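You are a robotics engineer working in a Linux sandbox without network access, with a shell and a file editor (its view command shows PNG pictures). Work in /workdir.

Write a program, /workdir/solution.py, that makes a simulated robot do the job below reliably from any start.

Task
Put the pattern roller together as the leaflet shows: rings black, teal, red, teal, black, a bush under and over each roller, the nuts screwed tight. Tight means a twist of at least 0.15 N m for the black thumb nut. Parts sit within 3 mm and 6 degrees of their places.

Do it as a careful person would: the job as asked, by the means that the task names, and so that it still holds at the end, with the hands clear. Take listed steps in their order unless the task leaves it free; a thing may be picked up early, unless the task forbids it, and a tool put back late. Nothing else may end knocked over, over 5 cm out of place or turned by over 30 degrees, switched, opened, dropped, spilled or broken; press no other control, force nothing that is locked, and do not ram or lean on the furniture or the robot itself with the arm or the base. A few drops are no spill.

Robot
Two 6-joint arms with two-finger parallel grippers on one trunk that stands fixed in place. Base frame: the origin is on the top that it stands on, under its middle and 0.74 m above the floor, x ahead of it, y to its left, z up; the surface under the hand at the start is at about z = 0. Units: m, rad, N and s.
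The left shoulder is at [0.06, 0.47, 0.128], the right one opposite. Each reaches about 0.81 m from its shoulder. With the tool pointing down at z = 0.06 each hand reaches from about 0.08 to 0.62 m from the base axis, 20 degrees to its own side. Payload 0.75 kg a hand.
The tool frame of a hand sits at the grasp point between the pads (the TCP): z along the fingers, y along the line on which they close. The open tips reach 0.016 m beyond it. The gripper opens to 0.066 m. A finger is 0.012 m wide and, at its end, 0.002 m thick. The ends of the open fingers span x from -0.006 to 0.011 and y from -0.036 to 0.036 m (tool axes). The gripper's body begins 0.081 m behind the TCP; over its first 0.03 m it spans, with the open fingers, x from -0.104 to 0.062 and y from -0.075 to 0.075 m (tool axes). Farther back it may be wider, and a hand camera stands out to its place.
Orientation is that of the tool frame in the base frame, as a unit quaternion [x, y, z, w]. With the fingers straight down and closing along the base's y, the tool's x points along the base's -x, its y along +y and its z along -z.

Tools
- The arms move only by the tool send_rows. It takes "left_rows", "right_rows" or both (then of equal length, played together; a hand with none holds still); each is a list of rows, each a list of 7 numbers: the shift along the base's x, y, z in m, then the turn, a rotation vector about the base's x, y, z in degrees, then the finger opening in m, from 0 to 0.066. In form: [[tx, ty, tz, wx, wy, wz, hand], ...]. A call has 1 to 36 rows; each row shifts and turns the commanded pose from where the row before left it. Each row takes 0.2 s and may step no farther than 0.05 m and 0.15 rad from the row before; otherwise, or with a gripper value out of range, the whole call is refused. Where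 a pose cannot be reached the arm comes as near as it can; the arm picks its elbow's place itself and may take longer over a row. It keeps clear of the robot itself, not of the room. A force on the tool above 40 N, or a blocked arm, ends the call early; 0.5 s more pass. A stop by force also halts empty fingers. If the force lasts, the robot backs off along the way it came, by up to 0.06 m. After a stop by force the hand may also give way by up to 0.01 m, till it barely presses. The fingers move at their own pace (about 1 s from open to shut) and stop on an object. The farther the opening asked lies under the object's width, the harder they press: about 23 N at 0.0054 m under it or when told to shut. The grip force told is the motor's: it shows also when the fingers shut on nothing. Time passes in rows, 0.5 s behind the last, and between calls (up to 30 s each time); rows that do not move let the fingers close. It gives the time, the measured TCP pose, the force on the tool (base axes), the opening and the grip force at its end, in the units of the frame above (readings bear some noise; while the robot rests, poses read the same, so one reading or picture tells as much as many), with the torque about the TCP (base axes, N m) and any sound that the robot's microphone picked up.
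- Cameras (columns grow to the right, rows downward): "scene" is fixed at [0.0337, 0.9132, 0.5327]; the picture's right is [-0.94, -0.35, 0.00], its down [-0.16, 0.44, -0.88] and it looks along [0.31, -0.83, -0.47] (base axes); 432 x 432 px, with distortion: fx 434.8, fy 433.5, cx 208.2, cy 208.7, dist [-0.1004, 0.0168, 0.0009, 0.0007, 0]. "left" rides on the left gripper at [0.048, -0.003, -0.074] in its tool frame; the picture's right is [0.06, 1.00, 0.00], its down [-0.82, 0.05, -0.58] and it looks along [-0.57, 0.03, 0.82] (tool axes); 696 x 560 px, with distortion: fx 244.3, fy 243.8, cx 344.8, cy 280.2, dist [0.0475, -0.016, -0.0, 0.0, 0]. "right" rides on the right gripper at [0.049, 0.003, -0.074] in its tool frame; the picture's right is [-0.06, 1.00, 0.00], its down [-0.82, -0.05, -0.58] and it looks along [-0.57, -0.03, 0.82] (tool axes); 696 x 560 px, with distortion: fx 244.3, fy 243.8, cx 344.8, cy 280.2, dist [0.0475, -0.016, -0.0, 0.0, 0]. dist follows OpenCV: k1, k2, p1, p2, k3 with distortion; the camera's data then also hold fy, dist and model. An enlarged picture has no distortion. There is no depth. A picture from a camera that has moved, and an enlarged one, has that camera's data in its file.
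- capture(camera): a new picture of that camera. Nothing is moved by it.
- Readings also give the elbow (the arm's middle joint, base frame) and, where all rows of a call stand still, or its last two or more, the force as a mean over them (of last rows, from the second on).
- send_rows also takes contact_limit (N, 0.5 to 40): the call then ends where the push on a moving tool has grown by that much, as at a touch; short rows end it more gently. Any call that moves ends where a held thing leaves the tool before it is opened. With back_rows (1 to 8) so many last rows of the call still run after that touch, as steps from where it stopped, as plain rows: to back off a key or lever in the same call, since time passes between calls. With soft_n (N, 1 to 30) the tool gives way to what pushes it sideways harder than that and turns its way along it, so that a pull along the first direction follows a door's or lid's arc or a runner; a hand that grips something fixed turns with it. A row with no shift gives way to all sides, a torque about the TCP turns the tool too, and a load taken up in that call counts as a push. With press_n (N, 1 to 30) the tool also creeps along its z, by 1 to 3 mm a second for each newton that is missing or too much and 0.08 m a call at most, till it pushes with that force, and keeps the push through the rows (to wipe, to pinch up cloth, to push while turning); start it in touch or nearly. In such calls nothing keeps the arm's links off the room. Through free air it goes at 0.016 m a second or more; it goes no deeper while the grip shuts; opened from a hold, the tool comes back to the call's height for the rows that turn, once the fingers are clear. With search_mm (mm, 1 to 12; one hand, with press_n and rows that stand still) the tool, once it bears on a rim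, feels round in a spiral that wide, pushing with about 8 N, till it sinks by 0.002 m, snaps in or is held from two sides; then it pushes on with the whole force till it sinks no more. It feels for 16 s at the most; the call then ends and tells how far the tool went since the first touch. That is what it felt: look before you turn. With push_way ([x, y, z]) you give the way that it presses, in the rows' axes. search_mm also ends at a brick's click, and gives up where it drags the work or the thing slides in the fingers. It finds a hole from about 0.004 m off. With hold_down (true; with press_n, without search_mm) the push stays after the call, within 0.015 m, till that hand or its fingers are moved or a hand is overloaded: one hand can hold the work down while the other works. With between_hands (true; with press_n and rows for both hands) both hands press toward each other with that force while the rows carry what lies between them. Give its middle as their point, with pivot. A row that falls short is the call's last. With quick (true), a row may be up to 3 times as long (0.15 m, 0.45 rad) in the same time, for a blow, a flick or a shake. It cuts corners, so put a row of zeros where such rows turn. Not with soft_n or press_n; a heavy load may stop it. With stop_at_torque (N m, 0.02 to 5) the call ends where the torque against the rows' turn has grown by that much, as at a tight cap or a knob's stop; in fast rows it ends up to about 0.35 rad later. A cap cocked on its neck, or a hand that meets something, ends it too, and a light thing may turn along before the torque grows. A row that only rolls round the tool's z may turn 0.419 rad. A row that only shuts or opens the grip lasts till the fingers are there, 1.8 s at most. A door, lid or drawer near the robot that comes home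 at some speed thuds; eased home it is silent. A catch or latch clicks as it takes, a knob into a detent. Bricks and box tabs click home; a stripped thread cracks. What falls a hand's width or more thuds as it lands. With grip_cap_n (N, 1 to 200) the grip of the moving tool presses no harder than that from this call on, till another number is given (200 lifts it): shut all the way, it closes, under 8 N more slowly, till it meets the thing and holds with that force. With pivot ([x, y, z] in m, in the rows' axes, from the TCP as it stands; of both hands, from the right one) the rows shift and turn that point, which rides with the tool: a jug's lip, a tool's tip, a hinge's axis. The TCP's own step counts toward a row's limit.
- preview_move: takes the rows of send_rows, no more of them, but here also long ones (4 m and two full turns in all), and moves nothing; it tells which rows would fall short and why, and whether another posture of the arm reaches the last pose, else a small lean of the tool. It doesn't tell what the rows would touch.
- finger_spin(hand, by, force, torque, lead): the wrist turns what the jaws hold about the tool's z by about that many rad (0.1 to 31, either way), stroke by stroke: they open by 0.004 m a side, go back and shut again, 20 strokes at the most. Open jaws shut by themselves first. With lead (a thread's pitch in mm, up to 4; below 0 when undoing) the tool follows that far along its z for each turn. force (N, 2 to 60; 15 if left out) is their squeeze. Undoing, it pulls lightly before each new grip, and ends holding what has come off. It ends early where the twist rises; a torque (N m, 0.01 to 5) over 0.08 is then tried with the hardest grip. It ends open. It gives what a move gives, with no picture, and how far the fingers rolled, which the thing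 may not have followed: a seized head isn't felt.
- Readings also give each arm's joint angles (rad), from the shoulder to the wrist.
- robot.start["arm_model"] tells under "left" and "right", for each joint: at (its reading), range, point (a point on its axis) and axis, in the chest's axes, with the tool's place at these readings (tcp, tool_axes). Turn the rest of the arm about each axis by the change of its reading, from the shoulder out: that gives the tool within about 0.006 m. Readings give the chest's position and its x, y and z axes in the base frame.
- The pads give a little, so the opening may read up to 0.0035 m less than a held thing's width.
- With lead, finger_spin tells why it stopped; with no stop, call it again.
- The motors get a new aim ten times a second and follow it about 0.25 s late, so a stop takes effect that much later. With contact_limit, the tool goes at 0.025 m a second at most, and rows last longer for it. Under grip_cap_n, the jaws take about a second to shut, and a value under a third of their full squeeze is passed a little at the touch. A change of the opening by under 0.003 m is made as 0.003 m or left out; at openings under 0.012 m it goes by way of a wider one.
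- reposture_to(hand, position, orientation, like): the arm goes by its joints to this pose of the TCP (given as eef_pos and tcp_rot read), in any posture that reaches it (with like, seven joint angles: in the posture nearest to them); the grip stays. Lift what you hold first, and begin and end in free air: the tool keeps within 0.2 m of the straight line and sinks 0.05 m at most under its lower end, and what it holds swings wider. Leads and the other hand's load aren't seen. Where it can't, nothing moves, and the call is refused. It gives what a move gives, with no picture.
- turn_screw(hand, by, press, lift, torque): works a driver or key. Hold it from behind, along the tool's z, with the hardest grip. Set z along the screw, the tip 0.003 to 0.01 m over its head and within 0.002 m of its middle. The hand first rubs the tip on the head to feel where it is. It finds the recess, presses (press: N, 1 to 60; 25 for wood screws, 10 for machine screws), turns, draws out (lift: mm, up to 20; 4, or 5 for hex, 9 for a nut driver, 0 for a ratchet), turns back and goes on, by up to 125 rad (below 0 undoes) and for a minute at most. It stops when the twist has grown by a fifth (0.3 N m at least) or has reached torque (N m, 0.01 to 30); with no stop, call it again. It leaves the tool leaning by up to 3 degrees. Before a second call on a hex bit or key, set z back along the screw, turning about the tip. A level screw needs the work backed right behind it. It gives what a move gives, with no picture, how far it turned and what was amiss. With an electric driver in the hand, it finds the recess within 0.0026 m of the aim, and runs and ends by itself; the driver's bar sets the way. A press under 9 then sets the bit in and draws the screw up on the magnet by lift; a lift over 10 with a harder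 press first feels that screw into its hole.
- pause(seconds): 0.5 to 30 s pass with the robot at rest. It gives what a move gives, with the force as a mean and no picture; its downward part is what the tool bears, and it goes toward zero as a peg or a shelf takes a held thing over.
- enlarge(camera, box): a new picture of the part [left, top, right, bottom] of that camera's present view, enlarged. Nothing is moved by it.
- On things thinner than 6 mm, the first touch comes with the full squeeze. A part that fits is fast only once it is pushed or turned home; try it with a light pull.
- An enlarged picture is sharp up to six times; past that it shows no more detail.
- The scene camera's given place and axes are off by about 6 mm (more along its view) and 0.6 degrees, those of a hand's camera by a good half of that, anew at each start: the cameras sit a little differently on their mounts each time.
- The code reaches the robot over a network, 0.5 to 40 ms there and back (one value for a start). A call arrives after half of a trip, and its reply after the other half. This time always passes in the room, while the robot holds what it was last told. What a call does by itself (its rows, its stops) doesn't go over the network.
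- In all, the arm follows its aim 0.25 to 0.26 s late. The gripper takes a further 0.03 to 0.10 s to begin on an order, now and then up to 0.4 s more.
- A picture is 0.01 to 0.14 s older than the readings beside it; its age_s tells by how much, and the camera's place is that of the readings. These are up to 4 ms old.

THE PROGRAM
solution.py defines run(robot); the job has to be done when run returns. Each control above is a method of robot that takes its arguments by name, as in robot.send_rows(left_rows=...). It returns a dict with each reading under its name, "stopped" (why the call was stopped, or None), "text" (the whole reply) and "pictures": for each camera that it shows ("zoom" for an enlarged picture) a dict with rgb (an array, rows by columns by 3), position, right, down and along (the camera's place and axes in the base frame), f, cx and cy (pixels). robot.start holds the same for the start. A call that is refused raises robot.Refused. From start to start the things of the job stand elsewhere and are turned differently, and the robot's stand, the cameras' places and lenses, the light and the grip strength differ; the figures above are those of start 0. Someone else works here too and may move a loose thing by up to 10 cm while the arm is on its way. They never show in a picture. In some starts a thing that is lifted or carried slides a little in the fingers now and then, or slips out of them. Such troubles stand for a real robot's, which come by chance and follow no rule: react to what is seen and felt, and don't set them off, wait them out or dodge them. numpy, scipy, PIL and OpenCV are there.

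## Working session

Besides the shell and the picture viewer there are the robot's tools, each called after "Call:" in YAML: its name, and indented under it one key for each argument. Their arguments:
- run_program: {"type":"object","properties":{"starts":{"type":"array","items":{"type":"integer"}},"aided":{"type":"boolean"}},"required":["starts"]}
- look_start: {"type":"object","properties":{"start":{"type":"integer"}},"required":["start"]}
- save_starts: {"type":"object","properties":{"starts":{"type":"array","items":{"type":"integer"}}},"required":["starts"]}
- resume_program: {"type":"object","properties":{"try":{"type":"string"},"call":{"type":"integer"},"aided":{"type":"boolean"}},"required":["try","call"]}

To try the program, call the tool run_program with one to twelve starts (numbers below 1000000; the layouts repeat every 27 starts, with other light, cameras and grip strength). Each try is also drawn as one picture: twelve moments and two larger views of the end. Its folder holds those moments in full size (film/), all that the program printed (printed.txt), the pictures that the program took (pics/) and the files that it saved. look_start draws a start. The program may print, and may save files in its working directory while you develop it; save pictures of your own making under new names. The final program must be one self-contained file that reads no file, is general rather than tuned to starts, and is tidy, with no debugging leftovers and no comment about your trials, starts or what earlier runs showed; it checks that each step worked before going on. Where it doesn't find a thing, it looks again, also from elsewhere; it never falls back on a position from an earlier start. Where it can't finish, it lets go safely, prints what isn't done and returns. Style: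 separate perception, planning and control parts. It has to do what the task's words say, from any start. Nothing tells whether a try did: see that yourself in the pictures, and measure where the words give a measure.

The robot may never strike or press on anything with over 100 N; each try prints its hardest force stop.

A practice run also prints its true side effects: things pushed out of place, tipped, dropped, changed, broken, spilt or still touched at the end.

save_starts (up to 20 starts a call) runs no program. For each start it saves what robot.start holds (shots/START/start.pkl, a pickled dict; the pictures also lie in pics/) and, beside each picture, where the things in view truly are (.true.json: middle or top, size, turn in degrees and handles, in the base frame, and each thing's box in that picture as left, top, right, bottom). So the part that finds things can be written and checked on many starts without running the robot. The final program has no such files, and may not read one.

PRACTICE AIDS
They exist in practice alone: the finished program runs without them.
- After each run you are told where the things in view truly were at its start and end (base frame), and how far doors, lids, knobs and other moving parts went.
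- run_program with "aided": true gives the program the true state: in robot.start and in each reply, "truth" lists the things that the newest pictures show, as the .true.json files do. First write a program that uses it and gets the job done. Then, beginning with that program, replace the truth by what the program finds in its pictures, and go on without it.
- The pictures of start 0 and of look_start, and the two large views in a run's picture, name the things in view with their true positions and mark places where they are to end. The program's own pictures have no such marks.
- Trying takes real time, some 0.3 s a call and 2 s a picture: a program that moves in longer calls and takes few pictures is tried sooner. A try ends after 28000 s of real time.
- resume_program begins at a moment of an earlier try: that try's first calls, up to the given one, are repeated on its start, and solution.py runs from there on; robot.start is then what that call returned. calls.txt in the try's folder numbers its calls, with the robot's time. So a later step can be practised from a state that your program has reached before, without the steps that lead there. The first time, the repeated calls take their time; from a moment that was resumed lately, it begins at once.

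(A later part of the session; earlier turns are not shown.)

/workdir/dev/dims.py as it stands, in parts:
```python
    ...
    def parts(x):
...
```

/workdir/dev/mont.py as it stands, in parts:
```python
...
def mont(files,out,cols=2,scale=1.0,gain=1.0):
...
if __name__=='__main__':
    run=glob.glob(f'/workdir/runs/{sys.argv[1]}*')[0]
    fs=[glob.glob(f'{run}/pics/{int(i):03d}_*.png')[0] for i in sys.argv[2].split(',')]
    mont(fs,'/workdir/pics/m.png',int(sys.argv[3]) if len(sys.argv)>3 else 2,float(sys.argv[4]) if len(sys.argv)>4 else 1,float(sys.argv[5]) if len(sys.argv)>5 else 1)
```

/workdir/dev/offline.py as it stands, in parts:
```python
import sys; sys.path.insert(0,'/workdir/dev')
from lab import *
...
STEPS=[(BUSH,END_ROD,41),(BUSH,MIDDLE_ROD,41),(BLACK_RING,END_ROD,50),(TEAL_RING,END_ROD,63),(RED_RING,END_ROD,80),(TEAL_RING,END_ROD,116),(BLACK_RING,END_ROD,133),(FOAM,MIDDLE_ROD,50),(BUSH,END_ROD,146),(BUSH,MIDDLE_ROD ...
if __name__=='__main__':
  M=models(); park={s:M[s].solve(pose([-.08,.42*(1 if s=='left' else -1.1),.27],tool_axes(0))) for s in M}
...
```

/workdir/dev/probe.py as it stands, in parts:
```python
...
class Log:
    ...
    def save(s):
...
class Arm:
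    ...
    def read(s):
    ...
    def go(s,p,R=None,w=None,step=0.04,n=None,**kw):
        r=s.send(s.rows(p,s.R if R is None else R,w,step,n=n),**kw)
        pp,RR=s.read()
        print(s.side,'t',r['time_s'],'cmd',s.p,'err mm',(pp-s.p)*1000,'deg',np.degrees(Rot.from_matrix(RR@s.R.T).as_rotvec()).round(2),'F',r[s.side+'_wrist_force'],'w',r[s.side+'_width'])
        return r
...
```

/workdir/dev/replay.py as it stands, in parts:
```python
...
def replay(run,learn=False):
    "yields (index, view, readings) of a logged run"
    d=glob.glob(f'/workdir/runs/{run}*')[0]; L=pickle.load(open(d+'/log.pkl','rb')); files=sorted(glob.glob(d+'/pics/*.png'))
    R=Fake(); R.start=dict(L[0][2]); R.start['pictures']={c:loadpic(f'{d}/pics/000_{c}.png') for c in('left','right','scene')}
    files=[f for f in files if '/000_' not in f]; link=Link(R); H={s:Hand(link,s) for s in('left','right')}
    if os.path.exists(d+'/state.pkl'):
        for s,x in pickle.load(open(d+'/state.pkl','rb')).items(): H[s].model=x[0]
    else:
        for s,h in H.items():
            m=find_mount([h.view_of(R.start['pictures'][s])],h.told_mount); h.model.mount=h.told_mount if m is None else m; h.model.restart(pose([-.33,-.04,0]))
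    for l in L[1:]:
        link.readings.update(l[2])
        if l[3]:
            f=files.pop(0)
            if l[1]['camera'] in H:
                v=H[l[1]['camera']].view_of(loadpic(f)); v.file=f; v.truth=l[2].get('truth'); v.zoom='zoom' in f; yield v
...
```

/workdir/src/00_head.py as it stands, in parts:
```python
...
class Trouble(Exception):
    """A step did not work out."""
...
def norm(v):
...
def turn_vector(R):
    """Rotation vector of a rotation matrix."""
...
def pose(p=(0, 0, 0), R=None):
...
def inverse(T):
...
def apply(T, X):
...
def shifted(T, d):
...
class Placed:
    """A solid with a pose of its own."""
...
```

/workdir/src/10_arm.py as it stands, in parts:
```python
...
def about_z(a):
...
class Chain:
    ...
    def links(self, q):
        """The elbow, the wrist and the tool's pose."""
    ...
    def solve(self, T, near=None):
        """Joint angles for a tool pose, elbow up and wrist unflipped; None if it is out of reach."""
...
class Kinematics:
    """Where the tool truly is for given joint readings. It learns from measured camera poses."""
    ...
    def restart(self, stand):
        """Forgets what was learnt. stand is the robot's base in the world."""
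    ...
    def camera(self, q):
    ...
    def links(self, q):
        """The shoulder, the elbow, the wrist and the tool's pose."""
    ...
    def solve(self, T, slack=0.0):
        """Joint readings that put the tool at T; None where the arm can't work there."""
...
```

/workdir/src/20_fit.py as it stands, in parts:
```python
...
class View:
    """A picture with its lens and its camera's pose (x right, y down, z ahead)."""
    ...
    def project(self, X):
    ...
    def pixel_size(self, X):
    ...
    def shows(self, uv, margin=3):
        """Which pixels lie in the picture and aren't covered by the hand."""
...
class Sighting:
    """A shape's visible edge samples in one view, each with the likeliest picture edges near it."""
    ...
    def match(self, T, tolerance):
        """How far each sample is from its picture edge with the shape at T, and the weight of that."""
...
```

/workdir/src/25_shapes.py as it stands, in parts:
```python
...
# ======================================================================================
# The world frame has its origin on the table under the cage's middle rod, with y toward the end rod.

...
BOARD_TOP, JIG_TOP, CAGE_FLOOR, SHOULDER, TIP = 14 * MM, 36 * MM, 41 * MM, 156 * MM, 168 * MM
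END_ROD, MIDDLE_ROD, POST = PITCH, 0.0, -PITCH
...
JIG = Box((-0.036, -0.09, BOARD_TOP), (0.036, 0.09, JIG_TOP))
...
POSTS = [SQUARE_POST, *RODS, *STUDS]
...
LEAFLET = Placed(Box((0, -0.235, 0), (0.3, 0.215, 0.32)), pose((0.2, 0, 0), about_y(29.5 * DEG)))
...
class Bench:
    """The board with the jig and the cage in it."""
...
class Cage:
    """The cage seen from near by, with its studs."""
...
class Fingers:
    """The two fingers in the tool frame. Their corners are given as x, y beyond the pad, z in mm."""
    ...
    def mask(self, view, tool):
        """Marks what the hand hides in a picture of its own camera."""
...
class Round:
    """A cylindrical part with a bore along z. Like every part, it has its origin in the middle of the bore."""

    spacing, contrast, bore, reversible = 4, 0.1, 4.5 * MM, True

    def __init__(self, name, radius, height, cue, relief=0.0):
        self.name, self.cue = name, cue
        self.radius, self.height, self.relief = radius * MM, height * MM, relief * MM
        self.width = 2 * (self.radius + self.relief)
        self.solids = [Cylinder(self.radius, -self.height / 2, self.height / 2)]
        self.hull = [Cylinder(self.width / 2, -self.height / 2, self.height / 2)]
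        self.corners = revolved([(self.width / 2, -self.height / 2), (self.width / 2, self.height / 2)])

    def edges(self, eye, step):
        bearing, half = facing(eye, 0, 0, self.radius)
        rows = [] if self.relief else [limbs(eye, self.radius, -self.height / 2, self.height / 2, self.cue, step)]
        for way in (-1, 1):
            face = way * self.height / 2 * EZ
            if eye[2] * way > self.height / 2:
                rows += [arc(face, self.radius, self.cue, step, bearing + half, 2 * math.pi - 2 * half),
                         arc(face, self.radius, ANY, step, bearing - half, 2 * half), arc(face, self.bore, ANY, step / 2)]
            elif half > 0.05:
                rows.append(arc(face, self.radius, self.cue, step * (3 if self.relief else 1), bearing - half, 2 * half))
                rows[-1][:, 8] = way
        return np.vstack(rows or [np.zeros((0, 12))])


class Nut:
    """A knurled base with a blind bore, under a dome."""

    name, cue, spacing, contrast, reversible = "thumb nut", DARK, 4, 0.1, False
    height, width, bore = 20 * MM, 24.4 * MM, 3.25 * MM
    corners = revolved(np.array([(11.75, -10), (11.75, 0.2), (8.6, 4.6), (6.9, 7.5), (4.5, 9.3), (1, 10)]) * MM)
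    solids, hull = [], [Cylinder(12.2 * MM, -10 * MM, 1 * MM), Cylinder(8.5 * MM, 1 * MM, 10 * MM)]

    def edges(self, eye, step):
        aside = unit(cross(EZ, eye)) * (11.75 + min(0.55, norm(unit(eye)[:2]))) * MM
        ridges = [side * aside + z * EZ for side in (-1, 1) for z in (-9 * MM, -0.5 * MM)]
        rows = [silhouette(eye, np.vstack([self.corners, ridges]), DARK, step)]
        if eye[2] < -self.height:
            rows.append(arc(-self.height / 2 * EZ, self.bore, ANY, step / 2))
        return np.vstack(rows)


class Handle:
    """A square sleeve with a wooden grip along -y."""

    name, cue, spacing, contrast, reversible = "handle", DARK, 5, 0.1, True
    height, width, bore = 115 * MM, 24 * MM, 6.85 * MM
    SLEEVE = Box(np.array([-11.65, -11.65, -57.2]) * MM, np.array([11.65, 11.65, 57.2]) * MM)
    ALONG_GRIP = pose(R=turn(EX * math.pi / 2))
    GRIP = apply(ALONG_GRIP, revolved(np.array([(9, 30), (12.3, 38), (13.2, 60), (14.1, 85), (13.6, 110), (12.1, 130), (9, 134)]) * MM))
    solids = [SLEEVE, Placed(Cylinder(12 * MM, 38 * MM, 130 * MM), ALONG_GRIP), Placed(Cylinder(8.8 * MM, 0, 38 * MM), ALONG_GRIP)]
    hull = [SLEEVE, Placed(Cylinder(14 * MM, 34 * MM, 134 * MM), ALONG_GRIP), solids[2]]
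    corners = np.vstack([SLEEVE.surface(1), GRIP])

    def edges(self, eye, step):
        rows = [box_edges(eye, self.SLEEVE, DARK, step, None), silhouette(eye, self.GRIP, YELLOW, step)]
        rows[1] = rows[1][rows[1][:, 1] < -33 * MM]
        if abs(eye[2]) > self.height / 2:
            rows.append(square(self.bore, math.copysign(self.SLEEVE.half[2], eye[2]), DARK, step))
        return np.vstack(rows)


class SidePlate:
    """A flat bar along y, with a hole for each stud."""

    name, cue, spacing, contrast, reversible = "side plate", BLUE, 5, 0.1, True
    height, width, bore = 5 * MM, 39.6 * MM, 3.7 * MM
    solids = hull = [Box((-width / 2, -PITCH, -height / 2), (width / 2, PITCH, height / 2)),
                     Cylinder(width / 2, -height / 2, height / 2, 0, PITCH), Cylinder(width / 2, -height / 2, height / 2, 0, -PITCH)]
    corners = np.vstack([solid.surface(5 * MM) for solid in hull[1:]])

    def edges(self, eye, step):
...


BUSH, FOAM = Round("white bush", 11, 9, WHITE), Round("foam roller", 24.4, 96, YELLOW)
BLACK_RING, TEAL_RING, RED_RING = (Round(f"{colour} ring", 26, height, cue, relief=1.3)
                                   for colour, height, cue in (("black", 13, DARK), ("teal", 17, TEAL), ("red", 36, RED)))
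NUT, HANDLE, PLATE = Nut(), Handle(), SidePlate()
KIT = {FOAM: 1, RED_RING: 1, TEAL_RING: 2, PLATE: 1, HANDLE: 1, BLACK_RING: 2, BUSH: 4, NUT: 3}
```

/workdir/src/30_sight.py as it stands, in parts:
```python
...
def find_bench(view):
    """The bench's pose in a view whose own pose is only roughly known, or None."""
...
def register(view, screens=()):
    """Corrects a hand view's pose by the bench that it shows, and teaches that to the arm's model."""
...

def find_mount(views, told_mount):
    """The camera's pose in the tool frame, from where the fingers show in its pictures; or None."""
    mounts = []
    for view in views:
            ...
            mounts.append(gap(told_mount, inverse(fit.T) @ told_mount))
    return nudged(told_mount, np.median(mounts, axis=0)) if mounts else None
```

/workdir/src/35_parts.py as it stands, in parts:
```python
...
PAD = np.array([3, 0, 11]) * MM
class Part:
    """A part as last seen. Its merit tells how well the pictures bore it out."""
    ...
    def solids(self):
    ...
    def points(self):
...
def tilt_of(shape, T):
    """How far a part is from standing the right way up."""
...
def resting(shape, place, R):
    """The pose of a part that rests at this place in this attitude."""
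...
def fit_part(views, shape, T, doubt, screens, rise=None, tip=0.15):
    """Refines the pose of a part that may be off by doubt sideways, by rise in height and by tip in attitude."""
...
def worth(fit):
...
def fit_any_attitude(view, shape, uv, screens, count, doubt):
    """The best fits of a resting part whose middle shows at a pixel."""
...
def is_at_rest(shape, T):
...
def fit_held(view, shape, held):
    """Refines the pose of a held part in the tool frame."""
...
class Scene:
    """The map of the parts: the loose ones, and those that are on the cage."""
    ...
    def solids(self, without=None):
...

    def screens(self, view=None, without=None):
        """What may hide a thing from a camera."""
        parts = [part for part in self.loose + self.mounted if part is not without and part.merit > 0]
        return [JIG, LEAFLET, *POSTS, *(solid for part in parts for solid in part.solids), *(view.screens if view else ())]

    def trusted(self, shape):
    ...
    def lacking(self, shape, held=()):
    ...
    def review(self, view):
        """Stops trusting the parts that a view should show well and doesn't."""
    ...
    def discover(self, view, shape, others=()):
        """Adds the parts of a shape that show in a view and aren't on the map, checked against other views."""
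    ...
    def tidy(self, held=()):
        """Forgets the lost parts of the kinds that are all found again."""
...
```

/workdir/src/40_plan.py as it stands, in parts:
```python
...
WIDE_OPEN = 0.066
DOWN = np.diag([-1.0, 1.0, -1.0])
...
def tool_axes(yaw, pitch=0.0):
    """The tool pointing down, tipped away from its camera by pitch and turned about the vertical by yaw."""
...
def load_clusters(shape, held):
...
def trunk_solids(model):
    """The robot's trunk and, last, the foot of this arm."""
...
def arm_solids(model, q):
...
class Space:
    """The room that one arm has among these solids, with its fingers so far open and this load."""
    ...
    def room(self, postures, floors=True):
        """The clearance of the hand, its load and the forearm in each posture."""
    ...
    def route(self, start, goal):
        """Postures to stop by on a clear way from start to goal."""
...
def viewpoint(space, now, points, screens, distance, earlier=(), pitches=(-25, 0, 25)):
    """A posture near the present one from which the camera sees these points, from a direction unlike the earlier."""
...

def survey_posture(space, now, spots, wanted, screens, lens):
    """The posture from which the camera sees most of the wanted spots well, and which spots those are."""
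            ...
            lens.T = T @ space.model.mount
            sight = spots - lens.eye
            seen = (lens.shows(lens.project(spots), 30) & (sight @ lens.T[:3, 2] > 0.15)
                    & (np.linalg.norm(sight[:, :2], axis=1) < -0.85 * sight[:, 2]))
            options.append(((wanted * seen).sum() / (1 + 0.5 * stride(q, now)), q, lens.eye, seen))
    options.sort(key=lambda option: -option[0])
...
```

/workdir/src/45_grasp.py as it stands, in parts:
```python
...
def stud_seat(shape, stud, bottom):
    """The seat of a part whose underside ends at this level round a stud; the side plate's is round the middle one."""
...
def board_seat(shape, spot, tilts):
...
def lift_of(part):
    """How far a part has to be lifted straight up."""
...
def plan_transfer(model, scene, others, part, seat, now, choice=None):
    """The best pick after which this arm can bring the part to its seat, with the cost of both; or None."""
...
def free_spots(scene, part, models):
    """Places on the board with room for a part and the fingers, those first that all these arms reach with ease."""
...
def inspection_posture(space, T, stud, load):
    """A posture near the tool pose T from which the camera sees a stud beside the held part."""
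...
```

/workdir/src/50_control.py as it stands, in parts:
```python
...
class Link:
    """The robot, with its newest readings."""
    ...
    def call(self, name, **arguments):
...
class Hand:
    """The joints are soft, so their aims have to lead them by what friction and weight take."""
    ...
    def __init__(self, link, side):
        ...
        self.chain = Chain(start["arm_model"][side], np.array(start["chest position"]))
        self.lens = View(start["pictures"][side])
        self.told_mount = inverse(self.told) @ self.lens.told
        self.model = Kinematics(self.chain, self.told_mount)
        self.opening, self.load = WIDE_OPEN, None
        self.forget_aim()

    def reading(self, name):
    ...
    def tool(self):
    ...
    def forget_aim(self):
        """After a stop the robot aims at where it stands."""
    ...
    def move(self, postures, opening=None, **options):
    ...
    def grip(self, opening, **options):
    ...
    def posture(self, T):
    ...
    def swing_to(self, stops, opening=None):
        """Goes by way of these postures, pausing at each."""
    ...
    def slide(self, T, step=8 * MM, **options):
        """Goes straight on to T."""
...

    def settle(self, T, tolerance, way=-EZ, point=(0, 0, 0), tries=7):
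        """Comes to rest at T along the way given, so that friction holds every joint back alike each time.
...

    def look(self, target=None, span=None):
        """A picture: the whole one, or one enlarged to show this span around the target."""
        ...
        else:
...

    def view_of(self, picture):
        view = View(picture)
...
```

```bash
cd /workdir && python3 - <<'E'
s=open('src/50_control.py').read()
a=s.index('    def look('); b=s.index('    def view_of')
s=s[:a]+'''    def look(self, points=None, finest=0.15 * MM):
        """A picture: the whole one, or one enlarged to show these points with pixels no finer than that."""
        zoom = 1.0
        if points is not None:
            self.lens.T = self.model.camera(self.q)
            uv, pixel = np.clip(self.lens.project(points), 0, self.lens.size), self.lens.pixel_size(points.mean(0))
            zoom = min(pixel / finest, *(self.lens.size / (np.ptp(uv, axis=0) + 24 * MM / pixel)))
        if zoom < 1.2:
            picture = self.link.call("capture", camera=self.side)["pictures"][self.side]
        else:
            half = self.lens.size / zoom / 2
            middle = np.clip((uv.min(0) + uv.max(0)) / 2, half, self.lens.size - half)
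            box = [int(v) for v in (*(middle - half), *(middle + half))]
            picture = self.link.call("enlarge", camera=self.side, box=box)["pictures"]["zoom"]
        return self.view_of(picture)

'''+s[b:]
s=s.replace('''    def settle(self''','''    def stir(self, T, radius):
        """Goes once round T in a level circle."""
        circle = [shifted(T, radius * about_z(k * math.pi / 4)[:, 0]) for k in range(9)]
        self.move([self.posture(there) for there in (*circle, T)] + [None])

    def settle(self''')
open('src/50_control.py','w').write(s)
E
cat > src/60_job.py <<'E'


# ======================================================================================
# Control: the two arms at the bench
# ======================================================================================

class Workplace:
    """Moves the arms about among the things and keeps the map of them up to date."""

    FIRST_LOOKS = [(0.33, 0.16, 0), (0.28, 0.08, 40), (0.36, 0.1, -40), (0.25, 0.25, -30)]
    TOUR = [((-0.05, 0.14, 0.24), -40, 0), ((0.02, 0.16, 0.22), 40, -10), ((-0.03, 0.06, 0.22), -90, 15), ((0.08, 0.2, 0.2), 90, -10)]
    SPOTS = np.array([(x, y, 0.03) for x in np.arange(-0.22, 0.25, 0.04) for y in np.arange(-0.5, 0.48, 0.04)
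                      if LEAFLET.distance(np.array([x, y, 0.03])) > 0.01 and JIG.distance(np.array([x, y, 0.03])) > 0.01])

    def __init__(self, robot):
        self.link, self.scene = Link(robot), Scene()
        self.hands = [Hand(self.link, side) for side in ("left", "right")]
        self.parked = set()

    def other(self, hand):
        return self.hands[hand is self.hands[0]]

    def park_posture(self, hand):
        return hand.chain.solve(pose((0.25, math.copysign(0.44, hand.chain.shoulder[1]), 0.28), DOWN))

    def other_arm(self, hand):
        """The other arm where it waits while this one works."""
        return arm_solids(self.other(hand).model, self.park_posture(self.other(hand)))

    def space(self, hand, opening=0.0):
        load = load_clusters(hand.load.shape, hand.load.T) if hand.load else ()
        return Space(hand.model, self.scene.solids() + self.other_arm(hand), max(opening, hand.width), load)

    def travel(self, hand, goal, opening=None):
        self.park(self.other(hand))
        self.parked.discard(hand)
        if opening is not None and abs(opening - hand.opening) > 2 * MM and self.space(hand, opening).room([hand.q])[0] > 5 * MM:
            hand.grip(opening)
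        hand.swing_to(self.space(hand).route(hand.q, goal))
        if opening is not None and abs(opening - hand.opening) > 2 * MM:
            hand.grip(opening)

    def park(self, hand):
        if hand not in self.parked:
            hand.swing_to(self.space(hand).route(hand.q, self.park_posture(hand)))
            self.parked.add(hand)

    def look(self, hand, points=None, **options):
        view = hand.look(points, **options)
        view.screens = self.other_arm(hand) + trunk_solids(hand.model)
        if hand.load:
            view.screens += [Placed(solid, hand.model.tool(view.q)) for solid in hand.load.solids]
        return view

    def look_round(self, hand, others=()):
        """Takes a whole picture, and corrects the arm's model and the map by it."""
        view, held = self.look(hand), [hand.load] if hand.load else []
        if register(view, self.scene.screens(view, bench=False)):
            self.scene.review(view)
            for shape in KIT:
                if self.scene.lacking(shape, held) > 0:
                    self.scene.discover(view, shape, others)
            self.scene.tidy(held)
        return view

    def get_bearings(self):
        """Finds the bench with each hand's camera, learns how the arms truly move, and maps the parts."""
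        for hand in self.hands:
            hand.swing_to([self.park_posture(hand)], WIDE_OPEN)
            self.parked.add(hand)
        views = []
        for hand in self.hands:
            own = self.find_bench_with(hand)
            side = math.copysign(1, hand.chain.shoulder[1])
            for (x, y, z), yaw, pitch in self.TOUR:
                hand.swing_to([hand.posture(pose((x, side * (y + 0.04) - 0.04, z), tool_axes(side * yaw * DEG, pitch * DEG)))])
                own.append(hand.look())
                register(own[-1])
            for view in self.sweep(hand, Hand.look, own):
                register(view)
            hand.model.mount = find_mount(own, hand.told_mount)
            hand.model.restart(hand.model.stand)
            views += [view for view in own if register(view)]
            hand.swing_to([self.park_posture(hand)])
        for view in views:
            view.screens = self.other_arm(view.hand) + trunk_solids(view.hand.model)
        for shape, view in itertools.product(KIT, views):
            self.scene.discover(view, shape, [other for other in views if other is not view])

    def find_bench_with(self, hand):
        side, views = math.copysign(1, hand.chain.shoulder[1]), [hand.lens_view()]
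        for x, y, yaw in self.FIRST_LOOKS:
            hand.swing_to([hand.posture(pose((x, side * y, 0.24), tool_axes(side * yaw * DEG)))])
            views.append(hand.look())
            hand.model.mount = find_mount(views, hand.told_mount)
            views[-1].T = hand.model.camera(views[-1].q)
            bench = find_bench(views[-1])
            if bench:
                hand.model.restart(inverse(pose(bench.T[:3, 3] * (1, 1, 0), about_z(math.atan2(bench.T[1, 0], bench.T[0, 0])))))
                register(views[-1])
                return views[-1:]
        raise Trouble("the bench with the cage wasn't found")

    def sweep(self, hand, look, views):
        """Looks over a hand's side of the bench till all of it has been seen twice. Yields each new view."""
        side = math.copysign(1, hand.chain.shoulder[1])
        spots = self.SPOTS[side * (self.SPOTS[:, 1] + 0.04) > -0.05]
        seen = sum((well_seen(view, spots) for view in views), np.zeros(len(spots)))
        for _ in range(8):
            wanted = np.array([1, 0.3, 0])[np.minimum(seen, 2).astype(int)]
            space = Space(hand.model, self.scene.solids(), WIDE_OPEN)
            q, clear = survey_posture(space, hand.q, spots, wanted, self.scene.screens(), hand.lens)
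            if q is None or wanted @ clear < 2.5:
                return
            hand.swing_to(space.route(hand.q, q), WIDE_OPEN)
            seen += clear
            views.append(look(hand))
            yield views[-1]

    def search(self, shape, hands):
        """Looks over the bench again until a part of this shape turns up."""
        for hand in hands:
            self.travel(hand, self.park_posture(hand), WIDE_OPEN)
            views = []
            for _ in self.sweep(hand, lambda hand: self.look_round(hand, views), views):
                if self.scene.trusted(shape):
                    return
        raise Trouble(f"no {shape.name} was found")

    def examine(self, hand, part):
        """Looks at a part from near by, and from another side if its attitude is in doubt."""
        shape, eyes, fits = part.shape, [], []
        for _ in range(3):
            distance = 0.05 + 0.35 * np.ptp(shape.corners, axis=0).max()
            screens = self.scene.screens(without=part)
            self.travel(hand, viewpoint(self.space(hand, WIDE_OPEN), hand.q, part.points, screens, distance, eyes), WIDE_OPEN)
            self.look_round(hand)
            if part.merit == 0:
                break
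            view = self.look(hand, part.points, finest=shape.finest)
            eyes.append(view.eye)
            screens = self.scene.screens(view, part)
            if fits:
                fits = [(earlier, fit_part([view], shape, earlier.T, 2 * MM, screens, tip=0.08)) for earlier in fits[:6]]
                fits = sorted((fit._replace(score=(fit.score + earlier.score) / 2) for earlier, fit in fits), key=lambda fit: -worth(fit))
            else:
                fits = [fit_part([view], shape, part.T, 4 * MM, screens)]
                if shape not in (HANDLE, PLATE):
                    fits += fit_any_attitude(view, shape, view.project(fits[0].T[:3, 3]), screens, 12, 3 * MM)
                fits = sorted((fit for fit in fits if is_at_rest(shape, fit.T)), key=lambda fit: -worth(fit))
            note("examine", shape.name, [(round(fit.score, 2), round(tilt_of(shape, fit.T) / DEG)) for fit in fits[:5]], fits and fits[0].T[:3, 3] / MM)
            if fits and worth(fits[0]) > 0.5 and (len(eyes) > 1 or (shape is not NUT and worth(fits[0]) > 0.65)):
                part.T, part.merit = fits[0].T, worth(fits[0])
                return
        part.merit = 0.0
        raise Trouble(f"the {shape.name} isn't where it was")

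    def measure_load(self, hand, view=None):
        """Finds how the part lies in the fingers."""
        part = hand.load
        if hand.width < 0.6 * part.shape.width or hand.width < 0.6 * hand.held_width:
            hand.load = None
            raise Trouble(f"the {part.shape.name} has slipped out of the fingers")
        view = view or self.look(hand, apply(hand.tool, part.points), finest=part.shape.finest)
        fit = fit_held(view, part.shape, part.T)
        note("held", round(fit.score, 2), fit.count, gap(part.T, fit.T)[:3] / MM, gap(part.T, fit.T)[3:] / DEG)
        if worth(fit) < 0.3:
            raise Trouble(f"the {part.shape.name} can't be made out in the fingers")
        part.T = fit.T

    def take(self, hand, part, pick):
        """Goes to a part, looks once more, grips it and lifts it."""
        to_tool = inverse(pick.hold.held)
        part.T = part.T @ pick.symmetry
        T = part.T @ to_tool
        self.travel(hand, hand.posture(shifted(T, -pick.back * T[:3, 2])), pick.opening)
        view = self.look(hand, part.points, finest=part.shape.finest)
        fit = fit_part([view], part.shape, part.T, 2.5 * MM, self.scene.screens(view, part), 1 * MM, tip=0.02)
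        note("before", round(fit.score, 2), fit.count, gap(part.T, fit.T)[:3] / MM, gap(part.T, fit.T)[3:] / DEG)
        if worth(fit) < 0.4:
            raise Trouble(f"the {part.shape.name} isn't where it was")
        part.T = fit.T
        T = part.T @ to_tool
        hand.settle(shifted(T, -pick.back * T[:3, 2]), 1 * MM, T[:3, 2], PAD)
        hand.slide(T)
        note("at part", (T[:3, :3].T @ gap(T, hand.tool)[:3]) / MM)
        hand.held_width = hand.grip(0)
        note("grip", hand.width / MM, hand.reading("finger_force"))
        if abs(hand.width - pick.hold.width) > 6 * MM:
            hand.grip(pick.opening)
            hand.slide(shifted(T, -pick.back * T[:3, 2]))
            raise Trouble(f"the fingers missed the {part.shape.name}")
        self.scene.loose.remove(part)
        way_up = part.T[:3, 2] * np.sign(part.T[2, 2]) if lift_of(part) > 0.03 else EZ
        lifted = shifted(T, lift_of(part) * way_up)
        hand.load, part.T = part, shifted(inverse(hand.tool) @ part.T, 0)
        part.T[1, 3] = pick.hold.held[1, 3]
        hand.slide(lifted)
        self.measure_load(hand)

    def plan_put(self, hand, seat):
        hold = Hold(hand.load.T, hand.width, 0.0)
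        return plan_put(hand.model, self.scene.solids() + self.other_arm(hand), hold, seat, hand.q, slack=0.02)

    def let_go(self, hand, T, rise, parts):
        """Opens the fingers, notes the part among these and goes straight up to so far above T."""
        part, hand.load = hand.load, None
        part.T = hand.tool @ part.T
        parts.append(part)
        hand.grip(hand.width + LET_GO + 2 * MM)
        hand.slide(shifted(T, rise * EZ))
        note("left", gap(shifted(T, rise * EZ), hand.tool)[:3] / MM)
        return part

    def put_down(self, hand, seats):
        """Puts the held part on the first of these seats on the board that the arm can manage."""
        for seat in seats:
            put = self.plan_put(hand, seat)
            if put:
                self.travel(hand, hand.posture(shifted(put.pose @ inverse(hand.load.T), seat.hover * EZ)))
                self.look_round(hand)
                self.measure_load(hand)
                T = put.pose @ inverse(hand.load.T)
                hand.settle(shifted(T, seat.hover * EZ), 3 * MM)
                hand.slide(T)
                part = self.let_go(hand, T, seat.hover, self.scene.loose)
                part.T = resting(part.shape, put.pose[:3, 3], put.pose[:3, :3] if tilt_of(part.shape, put.pose) > 0.6 else np.eye(3))
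                return
        raise Trouble(f"there is nowhere to put the {hand.load.shape.name} down")


# ======================================================================================
# The job
# ======================================================================================

def stacked(stud, bottom, *shapes):
    levels = bottom + np.cumsum([0] + [shape.height for shape in shapes])
    return [(shape, stud, level) for shape, level in zip(shapes, levels)]


ROLLER_BOTTOM, ROLLER_TOP = CAGE_FLOOR + BUSH.height, CAGE_FLOOR + BUSH.height + FOAM.height
STEPS = [(BUSH, END_ROD, CAGE_FLOOR), (BUSH, MIDDLE_ROD, CAGE_FLOOR),
         *stacked(END_ROD, ROLLER_BOTTOM, BLACK_RING, TEAL_RING, RED_RING, TEAL_RING, BLACK_RING),
         (FOAM, MIDDLE_ROD, ROLLER_BOTTOM), (BUSH, END_ROD, ROLLER_TOP), (BUSH, MIDDLE_ROD, ROLLER_TOP),
         (HANDLE, POST, CAGE_FLOOR), (PLATE, MIDDLE_ROD, SHOULDER),
         *[(NUT, stud, SHOULDER + PLATE.height) for stud in (POST, END_ROD, MIDDLE_ROD)]]
STUD_NAMES = {END_ROD: "end rod", MIDDLE_ROD: "middle rod", POST: "square post"}


class Job(Workplace):
    def plan(self, hand, part, seat):
        choice = [SPINNING_HOLD] if part.shape is NUT and seat.stud is not None else None
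        return plan_transfer(hand.model, self.scene, self.other_arm(hand), part, seat, hand.q, choice)

    def best_plan(self, part, seat):
        plans = [(self.plan(hand, part, seat), hand) for hand in self.hands]
        return min((plan for plan in plans if plan[0]), key=lambda plan: plan[0].cost + 0.15 * (plan[1] in self.parked), default=None)

    def nearest_hands(self, place):
        return sorted(self.hands, key=lambda hand: norm(hand.model.links(hand.q)[0] - place))

    def fetch(self, shape, seat):
        """Takes a part so that it can go on its seat, setting it down elsewhere first if need be. Returns the hand."""
        for _ in range(4):
            if not self.scene.trusted(shape):
                self.search(shape, self.nearest_hands(next((part.place for part in self.scene.loose if part.shape is shape), EY)))
            options = [(part, self.best_plan(part, seat)) for part in self.scene.trusted(shape)]
            part, plan = min(options, key=lambda option: option[0].failures + 0.6 * (option[1] is None)
                             + 2 * max(0.0, 0.65 - option[0].merit) + norm(option[0].place))
            part.failures += 1
            self.examine(plan[1] if plan else self.nearest_hands(part.place)[0], part)
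            plan = self.best_plan(part, seat)
            if plan:
                note("plan", plan[1].side, round(plan[0].cost, 2), plan[0].hold.held[:3, 2], plan[0].opening, plan[0].back)
                self.take(plan[1], part, plan[0])
                return plan[1]
            self.restage(part, seat)
        raise Trouble(f"no {shape.name} could be taken the right way")

    def restage(self, part, seat):
        """Moves a part to where it can be taken the right way, or at least turns it a step toward upright."""
        upright, lying = [(0, 0.0), (20, 0.7), (-20, 0.7)], [(90, 0.0), (-90, 0.0)]
        stages = [(lying, False)] if part.shape is HANDLE else [(upright, True), (upright, False), (lying, False)]
        for (tilts, last), hand in itertools.product(stages, self.nearest_hands(part.place)):
            spots = free_spots(self.scene, part, [each.model for each in (self.hands if last else [hand])])
            seats = [board_seat(part.shape, spot, tilts) for spot in spots if not last or self.can_finish_from(part, spot, seat)]
            for k, stage in enumerate(seats[:3]):
                pick = self.plan(hand, part, stage)
                if pick:
                    note("restage", hand.side, tilts[0], last, stage.poses[0][0][:3, 3] / MM, round(pick.cost, 2), pick.hold.held[:3, 2])
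                    self.take(hand, part, pick)
                    self.put_down(hand, seats[k:])
                    part.failures = -1
                    return
        raise Trouble(f"the {part.shape.name} can't be gripped where it lies")

    def can_finish_from(self, part, spot, seat):
        was, part.T = part.T, resting(part.shape, spot, np.eye(3))
        plan = self.best_plan(part, seat)
        part.T = was
        return plan is not None

    def line_up(self, hand, seat):
        """Brings the held part over its stud by sight. Returns the tool's pose at the seat, and the put."""
        part, put = hand.load, self.plan_put(hand, seat)
        if put is None:
            raise Trouble(f"the {part.shape.name} is held so that it can't go on")
        over = shifted(put.pose @ inverse(part.T), seat.hover * EZ)
        self.travel(hand, inspection_posture(self.space(hand), over, seat.stud, part.solids))
        self.look_round(hand)
        tip = np.array([(0, seat.stud, z) for z in (SHOULDER - 0.01, TIP)])
        view = self.look(hand, np.vstack([tip, apply(hand.tool, part.points)]), finest=0.8 * part.shape.finest)
        self.measure_load(hand, view)
        view.screens = [Placed(solid, hand.model.tool(view.q)) for solid in part.solids]
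        cage = fit_cage(view, self.scene.screens(view, bench=False))
        note("cage", round(cage.score, 2), cage.count, (apply(cage.T, tip[1]) - tip[1]) / MM, turn_vector(cage.T[:3, :3]) / DEG)
        if worth(cage) < 0.3:
            raise Trouble("the stud can't be made out")
        T = cage.T @ put.pose @ inverse(part.T)
        off = hand.settle(shifted(T, seat.hover * EZ), 0.5 * MM, point=apply(part.T, -part.shape.height / 2 * EZ))
        note("settled", off / MM, gap(shifted(T, seat.hover * EZ), hand.tool)[3:] / DEG)
        return T, put

    def feel_down(self, hand, T):
        """Lowers the tool to T; where the part catches, stirs it in. Tells whether it got there."""
        hand.slide(T, 4 * MM)
        for radius in (2 * MM, 3.5 * MM, 5 * MM, None):
            note("down", gap(T, hand.tool)[:3] / MM, hand.reading("wrist_force"))
            if hand.tool[2, 3] - T[2, 3] < 4 * MM:
                return True
            if radius:
                hand.stir(T, radius)
        return False

    def thread_on(self, hand, seat):
        T, put = self.line_up(hand, seat)
        past_tip = seat.hover - 16 * MM
        for rise in [past_tip] * int(past_tip > seat.entered + 4 * MM) + [seat.entered]:
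            if not self.feel_down(hand, shifted(T, rise * EZ)):
                hand.slide(shifted(T, (seat.hover + 6 * MM) * EZ))
                raise Trouble(f"the {hand.load.shape.name} didn't go on")
        if put.release < seat.entered:
            hand.slide(shifted(T, put.release * EZ), 10 * MM)
            note("seat", gap(shifted(T, put.release * EZ), hand.tool)[:3] / MM, hand.reading("wrist_force"), put.release / MM)
        part = self.let_go(hand, T, seat.hover, self.scene.mounted)
        part.T = put.pose
        self.check_seated(hand, part)

    def check_seated(self, hand, part):
        view = self.look(hand, part.points, finest=part.shape.finest)
        fit = fit_part([view], part.shape, part.T, 2.5 * MM, self.scene.screens(view, part), tip=0.03)
        note("seated", round(fit.score, 2), fit.count, gap(part.T, fit.T)[:3] / MM, gap(part.T, fit.T)[3:] / DEG)

    def screw_on(self, hand, seat):
        T, put = self.line_up(hand, seat)
        hand.slide(shifted(T, 2 * MM * EZ), 3 * MM)
        note("on stud", gap(T, hand.tool)[:3] / MM, hand.reading("wrist_force"))
        for _ in range(3):
            reply = self.link.call("finger_spin", hand=hand.side, by=31, force=15, torque=0.25, lead=1)
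            note("spun", gap(T, hand.tool)[:3] / MM, reply["text"])
            hand.forget_aim()
            if reply["stopped"]:
                break
        part, hand.load = hand.load, None
        part.T = put.pose
        self.scene.mounted.append(part)
        hand.grip(NUT.width + LET_GO)
        hand.slide(shifted(hand.tool, 0.02 * EZ))
        self.check_seated(hand, part)

    def do_step(self, shape, stud, bottom):
        seat = stud_seat(shape, stud, bottom)
        for _ in range(6):
            try:
                hand = next((hand for hand in self.hands if hand.load), None) or self.fetch(shape, seat)
                return self.screw_on(hand, seat) if shape is NUT else self.thread_on(hand, seat)
            except Trouble as trouble:
                print(f"{shape.name}, {STUD_NAMES[stud]}: {trouble}")
        raise Trouble(f"the {shape.name} isn't on the {STUD_NAMES[stud]}")

    def do(self, steps):
        for step in steps:
            note("==", step[0].name, STUD_NAMES[step[1]])
            self.do_step(*step)
E
python3 - <<'E'
s=open('/workdir/src/35_parts.py').read()
s=s.replace('''    def screens(self, view=None, without=None):''','''    def screens(self, view=None, without=None, bench=True):''')
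s=s.replace('''        return [JIG, LEAFLET, *POSTS, *(solid for part in parts for solid in part.solids), *(view.screens if view else ())]''','''        fixed = [LEAFLET, *((JIG, *POSTS) if bench else ())]
        return [*fixed, *(solid for part in parts for solid in part.solids), *(view.screens if view else ())]''')
open('/workdir/src/35_parts.py','w').write(s)
s=open('/workdir/src/30_sight.py').read()
s=s.replace('''def find_mount(''','''def fit_cage(view, screens):
    """The cage's pose as a close view has it."""
    doubt = 2 * view.hand.model.doubt(view.q)
    reaches = [r for r in (24, 13, 7) if r * view.pixel_size(TIP * EZ) < 4 * MM] + [4, 3]
    return fit_shape([view], Cage(), pose(), np.linalg.inv(doubt), reaches, screens, pivot=view.eye)


def find_mount(''').replace('''from where the fingers show in its pictures; or None."""''','''from where the fingers show in its pictures."""''').replace('if mounts else None','if mounts else told_mount')
open('/workdir/src/30_sight.py','w').write(s)
s=open('/workdir/src/40_plan.py').read()
s=s.replace('''            sight = spots - lens.eye
            seen = (lens.shows(lens.project(spots), 30) & (sight @ lens.T[:3, 2] > 0.15)
                    & (np.linalg.norm(sight[:, :2], axis=1) < -0.85 * sight[:, 2]))
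''','''            seen = well_seen(lens, spots)
''').replace('''def survey_posture''','''def well_seen(view, spots):
    sight = spots - view.eye
    steep = np.linalg.norm(sight[:, :2], axis=1) < -0.85 * sight[:, 2]
    return view.shows(view.project(spots), 30) & (sight @ view.T[:3, 2] > 0.15) & steep


def survey_posture''')
open('/workdir/src/40_plan.py','w').write(s)
s=open('/workdir/src/50_control.py').read()
s=s.replace('''        self.lens = View(start["pictures"][side])
        self.told_mount = inverse(self.told) @ self.lens.told
        self.model = Kinematics(self.chain, self.told_mount)
        self.opening, self.load = WIDE_OPEN, None
''','''        self.told_mount = inverse(self.told) @ View(start["pictures"][side]).told
        self.model = Kinematics(self.chain, self.told_mount)
        self.first_view = self.view_of(start["pictures"][side])
        self.lens = copy.copy(self.first_view)
        self.opening, self.load, self.held_width = WIDE_OPEN, None, 0.0
''')
open('/workdir/src/50_control.py','w').write(s)
s=open('/workdir/src/60_job.py').read()
s=s.replace('hand.lens_view()','hand.first_view')
open('/workdir/src/60_job.py','w').write(s)
s=open('/workdir/src/25_shapes.py').read()
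s=s.replace('spacing, contrast, bore, reversible = 4, 0.1, 4.5 * MM, True','spacing, contrast, finest, bore, reversible = 4, 0.1, 0.17 * MM, 4.5 * MM, True')
s=s.replace('name, cue, spacing, contrast, reversible = "thumb nut", DARK, 4, 0.1, False','name, cue, spacing, contrast, finest, reversible = "thumb nut", DARK, 3, 0.1, 0.33 * MM, False')
s=s.replace('name, cue, spacing, contrast, reversible = "handle", DARK, 5, 0.1, True','name, cue, spacing, contrast, finest, reversible = "handle", DARK, 5, 0.1, 0.25 * MM, True')
s=s.replace('name, cue, spacing, contrast, reversible = "side plate", BLUE, 5, 0.1, True','name, cue, spacing, contrast, finest, reversible = "side plate", BLUE, 5, 0.1, 0.2 * MM, True')
open('/workdir/src/25_shapes.py','w').write(s)
E
cat > dev/lab.py <<'E'
import sys,glob,time,pickle,json
for _f in sorted(glob.glob('/workdir/src/[0-6]*.py')): exec(compile(open(_f).read(),_f,'exec'))
from probe import Log
from PIL import Image
np.set_printoptions(precision=1,suppress=True,linewidth=170)
J=[None]; NPIC=[0]
def note(*a):
    f=lambda x: '%.2f'%x if isinstance(x,float) and abs(x)>=.1 else '%.3f'%x if isinstance(x,float) else str(x)
    print('%4.0f'%J[0].link.readings['time_s'] if J[0] else '','p%d'%NPIC[0],*map(f,a))
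def draw(v,shape,T,img=None,screens=(),reach=3):
    img=(255*(v.rgb/255)**.7).astype(np.uint8) if img is None else img
    s=Sighting(v,shape,T,reach,screens)
    if len(s.points):
        m,w=s.match(T,2.0)
        for u,ww in zip(s.uv,w): cv2.circle(img,tuple(np.round(u*16).astype(int)),16,(0,255,0) if ww>0.3 else (255,0,255),-1,cv2.LINE_AA,4)
    return img
N=[0]
def show(tag,v,*things):
    img=None
    for sh,T in things: img=draw(v,sh,T,img)
    N[0]+=1; Image.fromarray(v.rgb if img is None else img).save(f'v{N[0]:03d}_{tag}.jpg',quality=92)
FITS={}; VIEWS={}
_vo=Hand.view_of
def _view_of(s,pic):
    v=_vo(s,pic); v.pic=pic; v.n=NPIC[0]; return v
Hand.view_of=_view_of
_look=Hand.look
def _lk(s,*a,**k):
    NPIC[0]+=1; v=_look(s,*a,**k)
    VIEWS[v.n]=dict(side=s.side,q=v.q,T=v.T,mount=s.model.mount,opening=v.opening,doubt=s.model.doubt(v.q),load=s.load and (s.load.shape.name,s.load.T.copy())); return v
Hand.look=_lk
_fs=fit_shape
def fit_shape(views,shape,T,prior,reaches,screens=(),expected=None,pivot=None):
    f=_fs(views,shape,T,prior,reaches,screens,expected,pivot)
    v=views[0]
    if J[0] and hasattr(v,'n') and not isinstance(shape,Fingers) and reaches and reaches[-1]<=3:
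        key=(getattr(shape,'name',type(shape).__name__),)+tuple(np.round(T[:3,3]/.04).astype(int)); d=FITS.setdefault(v.n,{})
        if key not in d or d[key][0]<f.score: d[key]=(f.score,f.count,inverse(v.T)@f.T,inverse(v.T)@T)
    return f
SHAPES={s.name:s for s in KIT}; SHAPES.update(Bench=Bench(),Cage=Cage())
def state(job):
    return dict(hands={h.side:{k:getattr(h,k) for k in('model','told_mount','aim','wish','heading','opening','held_width')}|dict(load=h.load and (h.load.shape.name,h.load.T.copy())) for h in job.hands},
        loose=[(p.shape.name,p.T,p.merit) for p in job.scene.loose],mounted=[(p.shape.name,p.T,p.merit) for p in job.scene.mounted],parked=[h.side for h in job.parked],calls=len(job.link.robot.log)-1+BASE[0])
BASE=[0]
def restore(job,st):
    for h in job.hands:
        for k,v in st['hands'][h.side].items(): setattr(h,k,v)
        h.load=h.load and Part(SHAPES[h.load[0]],h.load[1])
    job.scene.loose=[Part(SHAPES[n],T,m) for n,T,m in st['loose']]; job.scene.mounted=[Part(SHAPES[n],T,m) for n,T,m in st['mounted']]
    job.parked={h for h in job.hands if h.side in st['parked']}; BASE[0]=st['calls']
_ds=Job.do_step
def _do_step(s,*step):
    k=[i for i,x in enumerate(STEPS) if x==step][0]; st=state(s); pickle.dump(st,open(f'state{k}.pkl','wb')); note('step',k,'call',st['calls'],'cpu %.0f'%time.process_time())
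    return _ds(s,*step)
Job.do_step=_do_step
def mapped(job):
    for sh in KIT: print('  ',sh.name,' '.join('(%.0f,%.0f,%.0f t%.0f m%.2f)'%(*p.place*1e3,tilt_of(sh,p.T)/DEG,p.merit) for p in job.scene.loose if p.shape is sh))
def lab(f,resume=None):
    def run(robot):
        sys.stdout=open('out.txt','w',buffering=1); L=Log(robot)
        if resume:
            d=glob.glob(f'/workdir/runs/{resume[0]}')[0]; first=pickle.load(open(d+'/first.pkl','rb')); L.start={**first,**{k:v for k,v in robot.start.items() if k!='pictures'}}
            L.start['pictures']=first['pictures']
        else: first=robot.start
        pickle.dump(first,open('first.pkl','wb'))
        job=J[0]=Job(L)
        if resume: restore(job,pickle.load(open(d+f'/state{resume[1]}.pkl','rb')))
        try: f(job)
        except Exception:
            import traceback; traceback.print_exc(file=sys.stdout)
        finally:
            note('end','cpu %.0f'%time.process_time()); L.save(); pickle.dump((VIEWS,FITS),open('views.pkl','wb')); pickle.dump(state(job),open('state_end.pkl','wb')); sys.stdout.close(); sys.stdout=sys.__stdout__
    return run
E
cat > dev/mv.py <<'E'
"mv.py RUN idx,idx cols scale gain : montage of the program's pictures with the best fits drawn"
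import sys; sys.path.insert(0,'/workdir/dev')
from lab import *
from mont import mont
def loadpic(path):
    P=json.load(open(path[:-4]+'.json')); P['rgb']=np.array(Image.open(path).convert('RGB')); return P
def files_of(run): return [f for f in sorted(glob.glob(run+'/pics/*.png'),key=lambda f:int(os.path.basename(f).split('_')[0])) if not os.path.basename(f).startswith('000_')]
def getview(run,n,V):
    v=View(loadpic(files_of(run)[n-1])); d=V[n]; v.T=d['T']; v.q=d['q']; v.opening=d['opening']; Fingers(v.opening).mask(v,v.T@inverse(d['mount'])); v.info=d; return v
if __name__=='__main__':
    run=sorted(glob.glob(f'/workdir/runs/{sys.argv[1]}*'))[0]; V,F=pickle.load(open(run+'/views.pkl','rb')); fs=[]; os.makedirs('/tmp/o',exist_ok=True)
    for n in map(int,sys.argv[2].split(',')):
        v=getview(run,abs(n),V); img=(255*(v.rgb/255)**.7).astype(np.uint8)
        for key,(sc,c,T,T0) in F.get(n,{}).items():
            img=draw(v,SHAPES[key[0]],v.T@T,img); u=np.clip(v.project(apply(v.T@T,[0,0,0])),20,(640,540)).astype(int); cv2.putText(img,'%s %.2f'%(key[0][:3],sc),tuple(map(int,u)),0,.55,(0,255,255),2)
        fs.append(f'/tmp/o/p{n}.png'); Image.fromarray(img).save(fs[-1])
    mont(fs,'/workdir/pics/m.png',int(sys.argv[3]) if len(sys.argv)>3 else 3,float(sys.argv[4]) if len(sys.argv)>4 else .7,float(sys.argv[5]) if len(sys.argv)>5 else 1)
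E
cat > solution.py <<'E'
import sys; sys.path.insert(0,'/workdir/dev')
from lab import *
def main(job):
    job.get_bearings(); mapped(job)
    job.do(STEPS)
run=lab(main)
E
python3 -c "import solution"
```

```text
(no output)
```

Call:
run_program:
  starts: [2]

```text
start 2: the program ran to its end; ended at 658 s after 387 calls; force stops 0; side effects: roller handle is still touched; picture: runs/015_start2/film.png
truly, at the start (base frame, m): white bush middle [0.448, -0.064, 0.019], turned -67.0 degrees; white bush middle [0.436, 0.283, 0.019], turned 14.0 degrees; white bush middle [0.488, 0.43, 0.019], turned -170.0 degrees; white bush middle [0.438, 0.326, 0.019], turned -4.0 degrees; foam feed roller middle [0.469, -0.128, 0.062], turned -15.0 degrees; black stripe ring middle [0.283, 0.448, 0.018], turned -113.0 degrees; teal dot ring middle [0.227, 0.186, 0.023], turned 163.0 degrees; red leaf ring middle [0.341, 0.338, 0.032], turned -113.0 degrees; teal dot ring middle [0.176, 0.328, 0.019], turned -152.0 degrees; black stripe ring middle [0.38, 0.177, 0.021], turned 161.0 degrees; roller handle middle [0.265, -0.277, 0.07], turned -90.0 degrees; blue side plate middle [0.455, 0.04, 0.029], turned -90.0 degrees; black thumb nut middle [0.452, -0.396, 0.024], turned 47.0 degrees; black thumb nut middle [0.318, -0.176, 0.024], turned 2.0 degrees; black thumb nut middle [0.209, -0.29, 0.024], turned -119.0 degrees; roller cage middle [0.33, 0.04, 0.094], turned -90.0 degrees
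truly, at the end (base frame, m): white bush middle [0.331, 0.039, 0.151], turned 134.0 degrees; white bush middle [0.33, 0.093, 0.15], turned -13.0 degrees; foam feed roller middle [0.33, 0.039, 0.098], turned 44.0 degrees; black stripe ring middle [0.33, 0.092, 0.139], turned 101.0 degrees; teal dot ring middle [0.33, 0.092, 0.124], turned 147.0 degrees; red leaf ring middle [0.33, 0.092, 0.098], turned -175.0 degrees; teal dot ring middle [0.33, 0.093, 0.071], turned 17.0 degrees; black stripe ring middle [0.33, 0.092, 0.056], turned 149.0 degrees; roller handle middle [0.33, -0.073, 0.238], turned -90.0 degrees; blue side plate middle [0.455, 0.04, 0.029], turned -90.0 degrees; black thumb nut middle [0.452, -0.396, 0.024], turned 47.0 degrees; black thumb nut middle [0.318, -0.176, 0.024], turned 2.0 degrees; black thumb nut middle [0.209, -0.29, 0.024], turned -119.0 degrees; roller cage middle [0.33, 0.04, 0.094], turned -90.0 degrees; roller board middle [0.35, 0.02, 0.027], turned -90.0 degrees; pattern roller leaflet middle [0.639, 0.0, 0.133], turned -92.0 degrees
```

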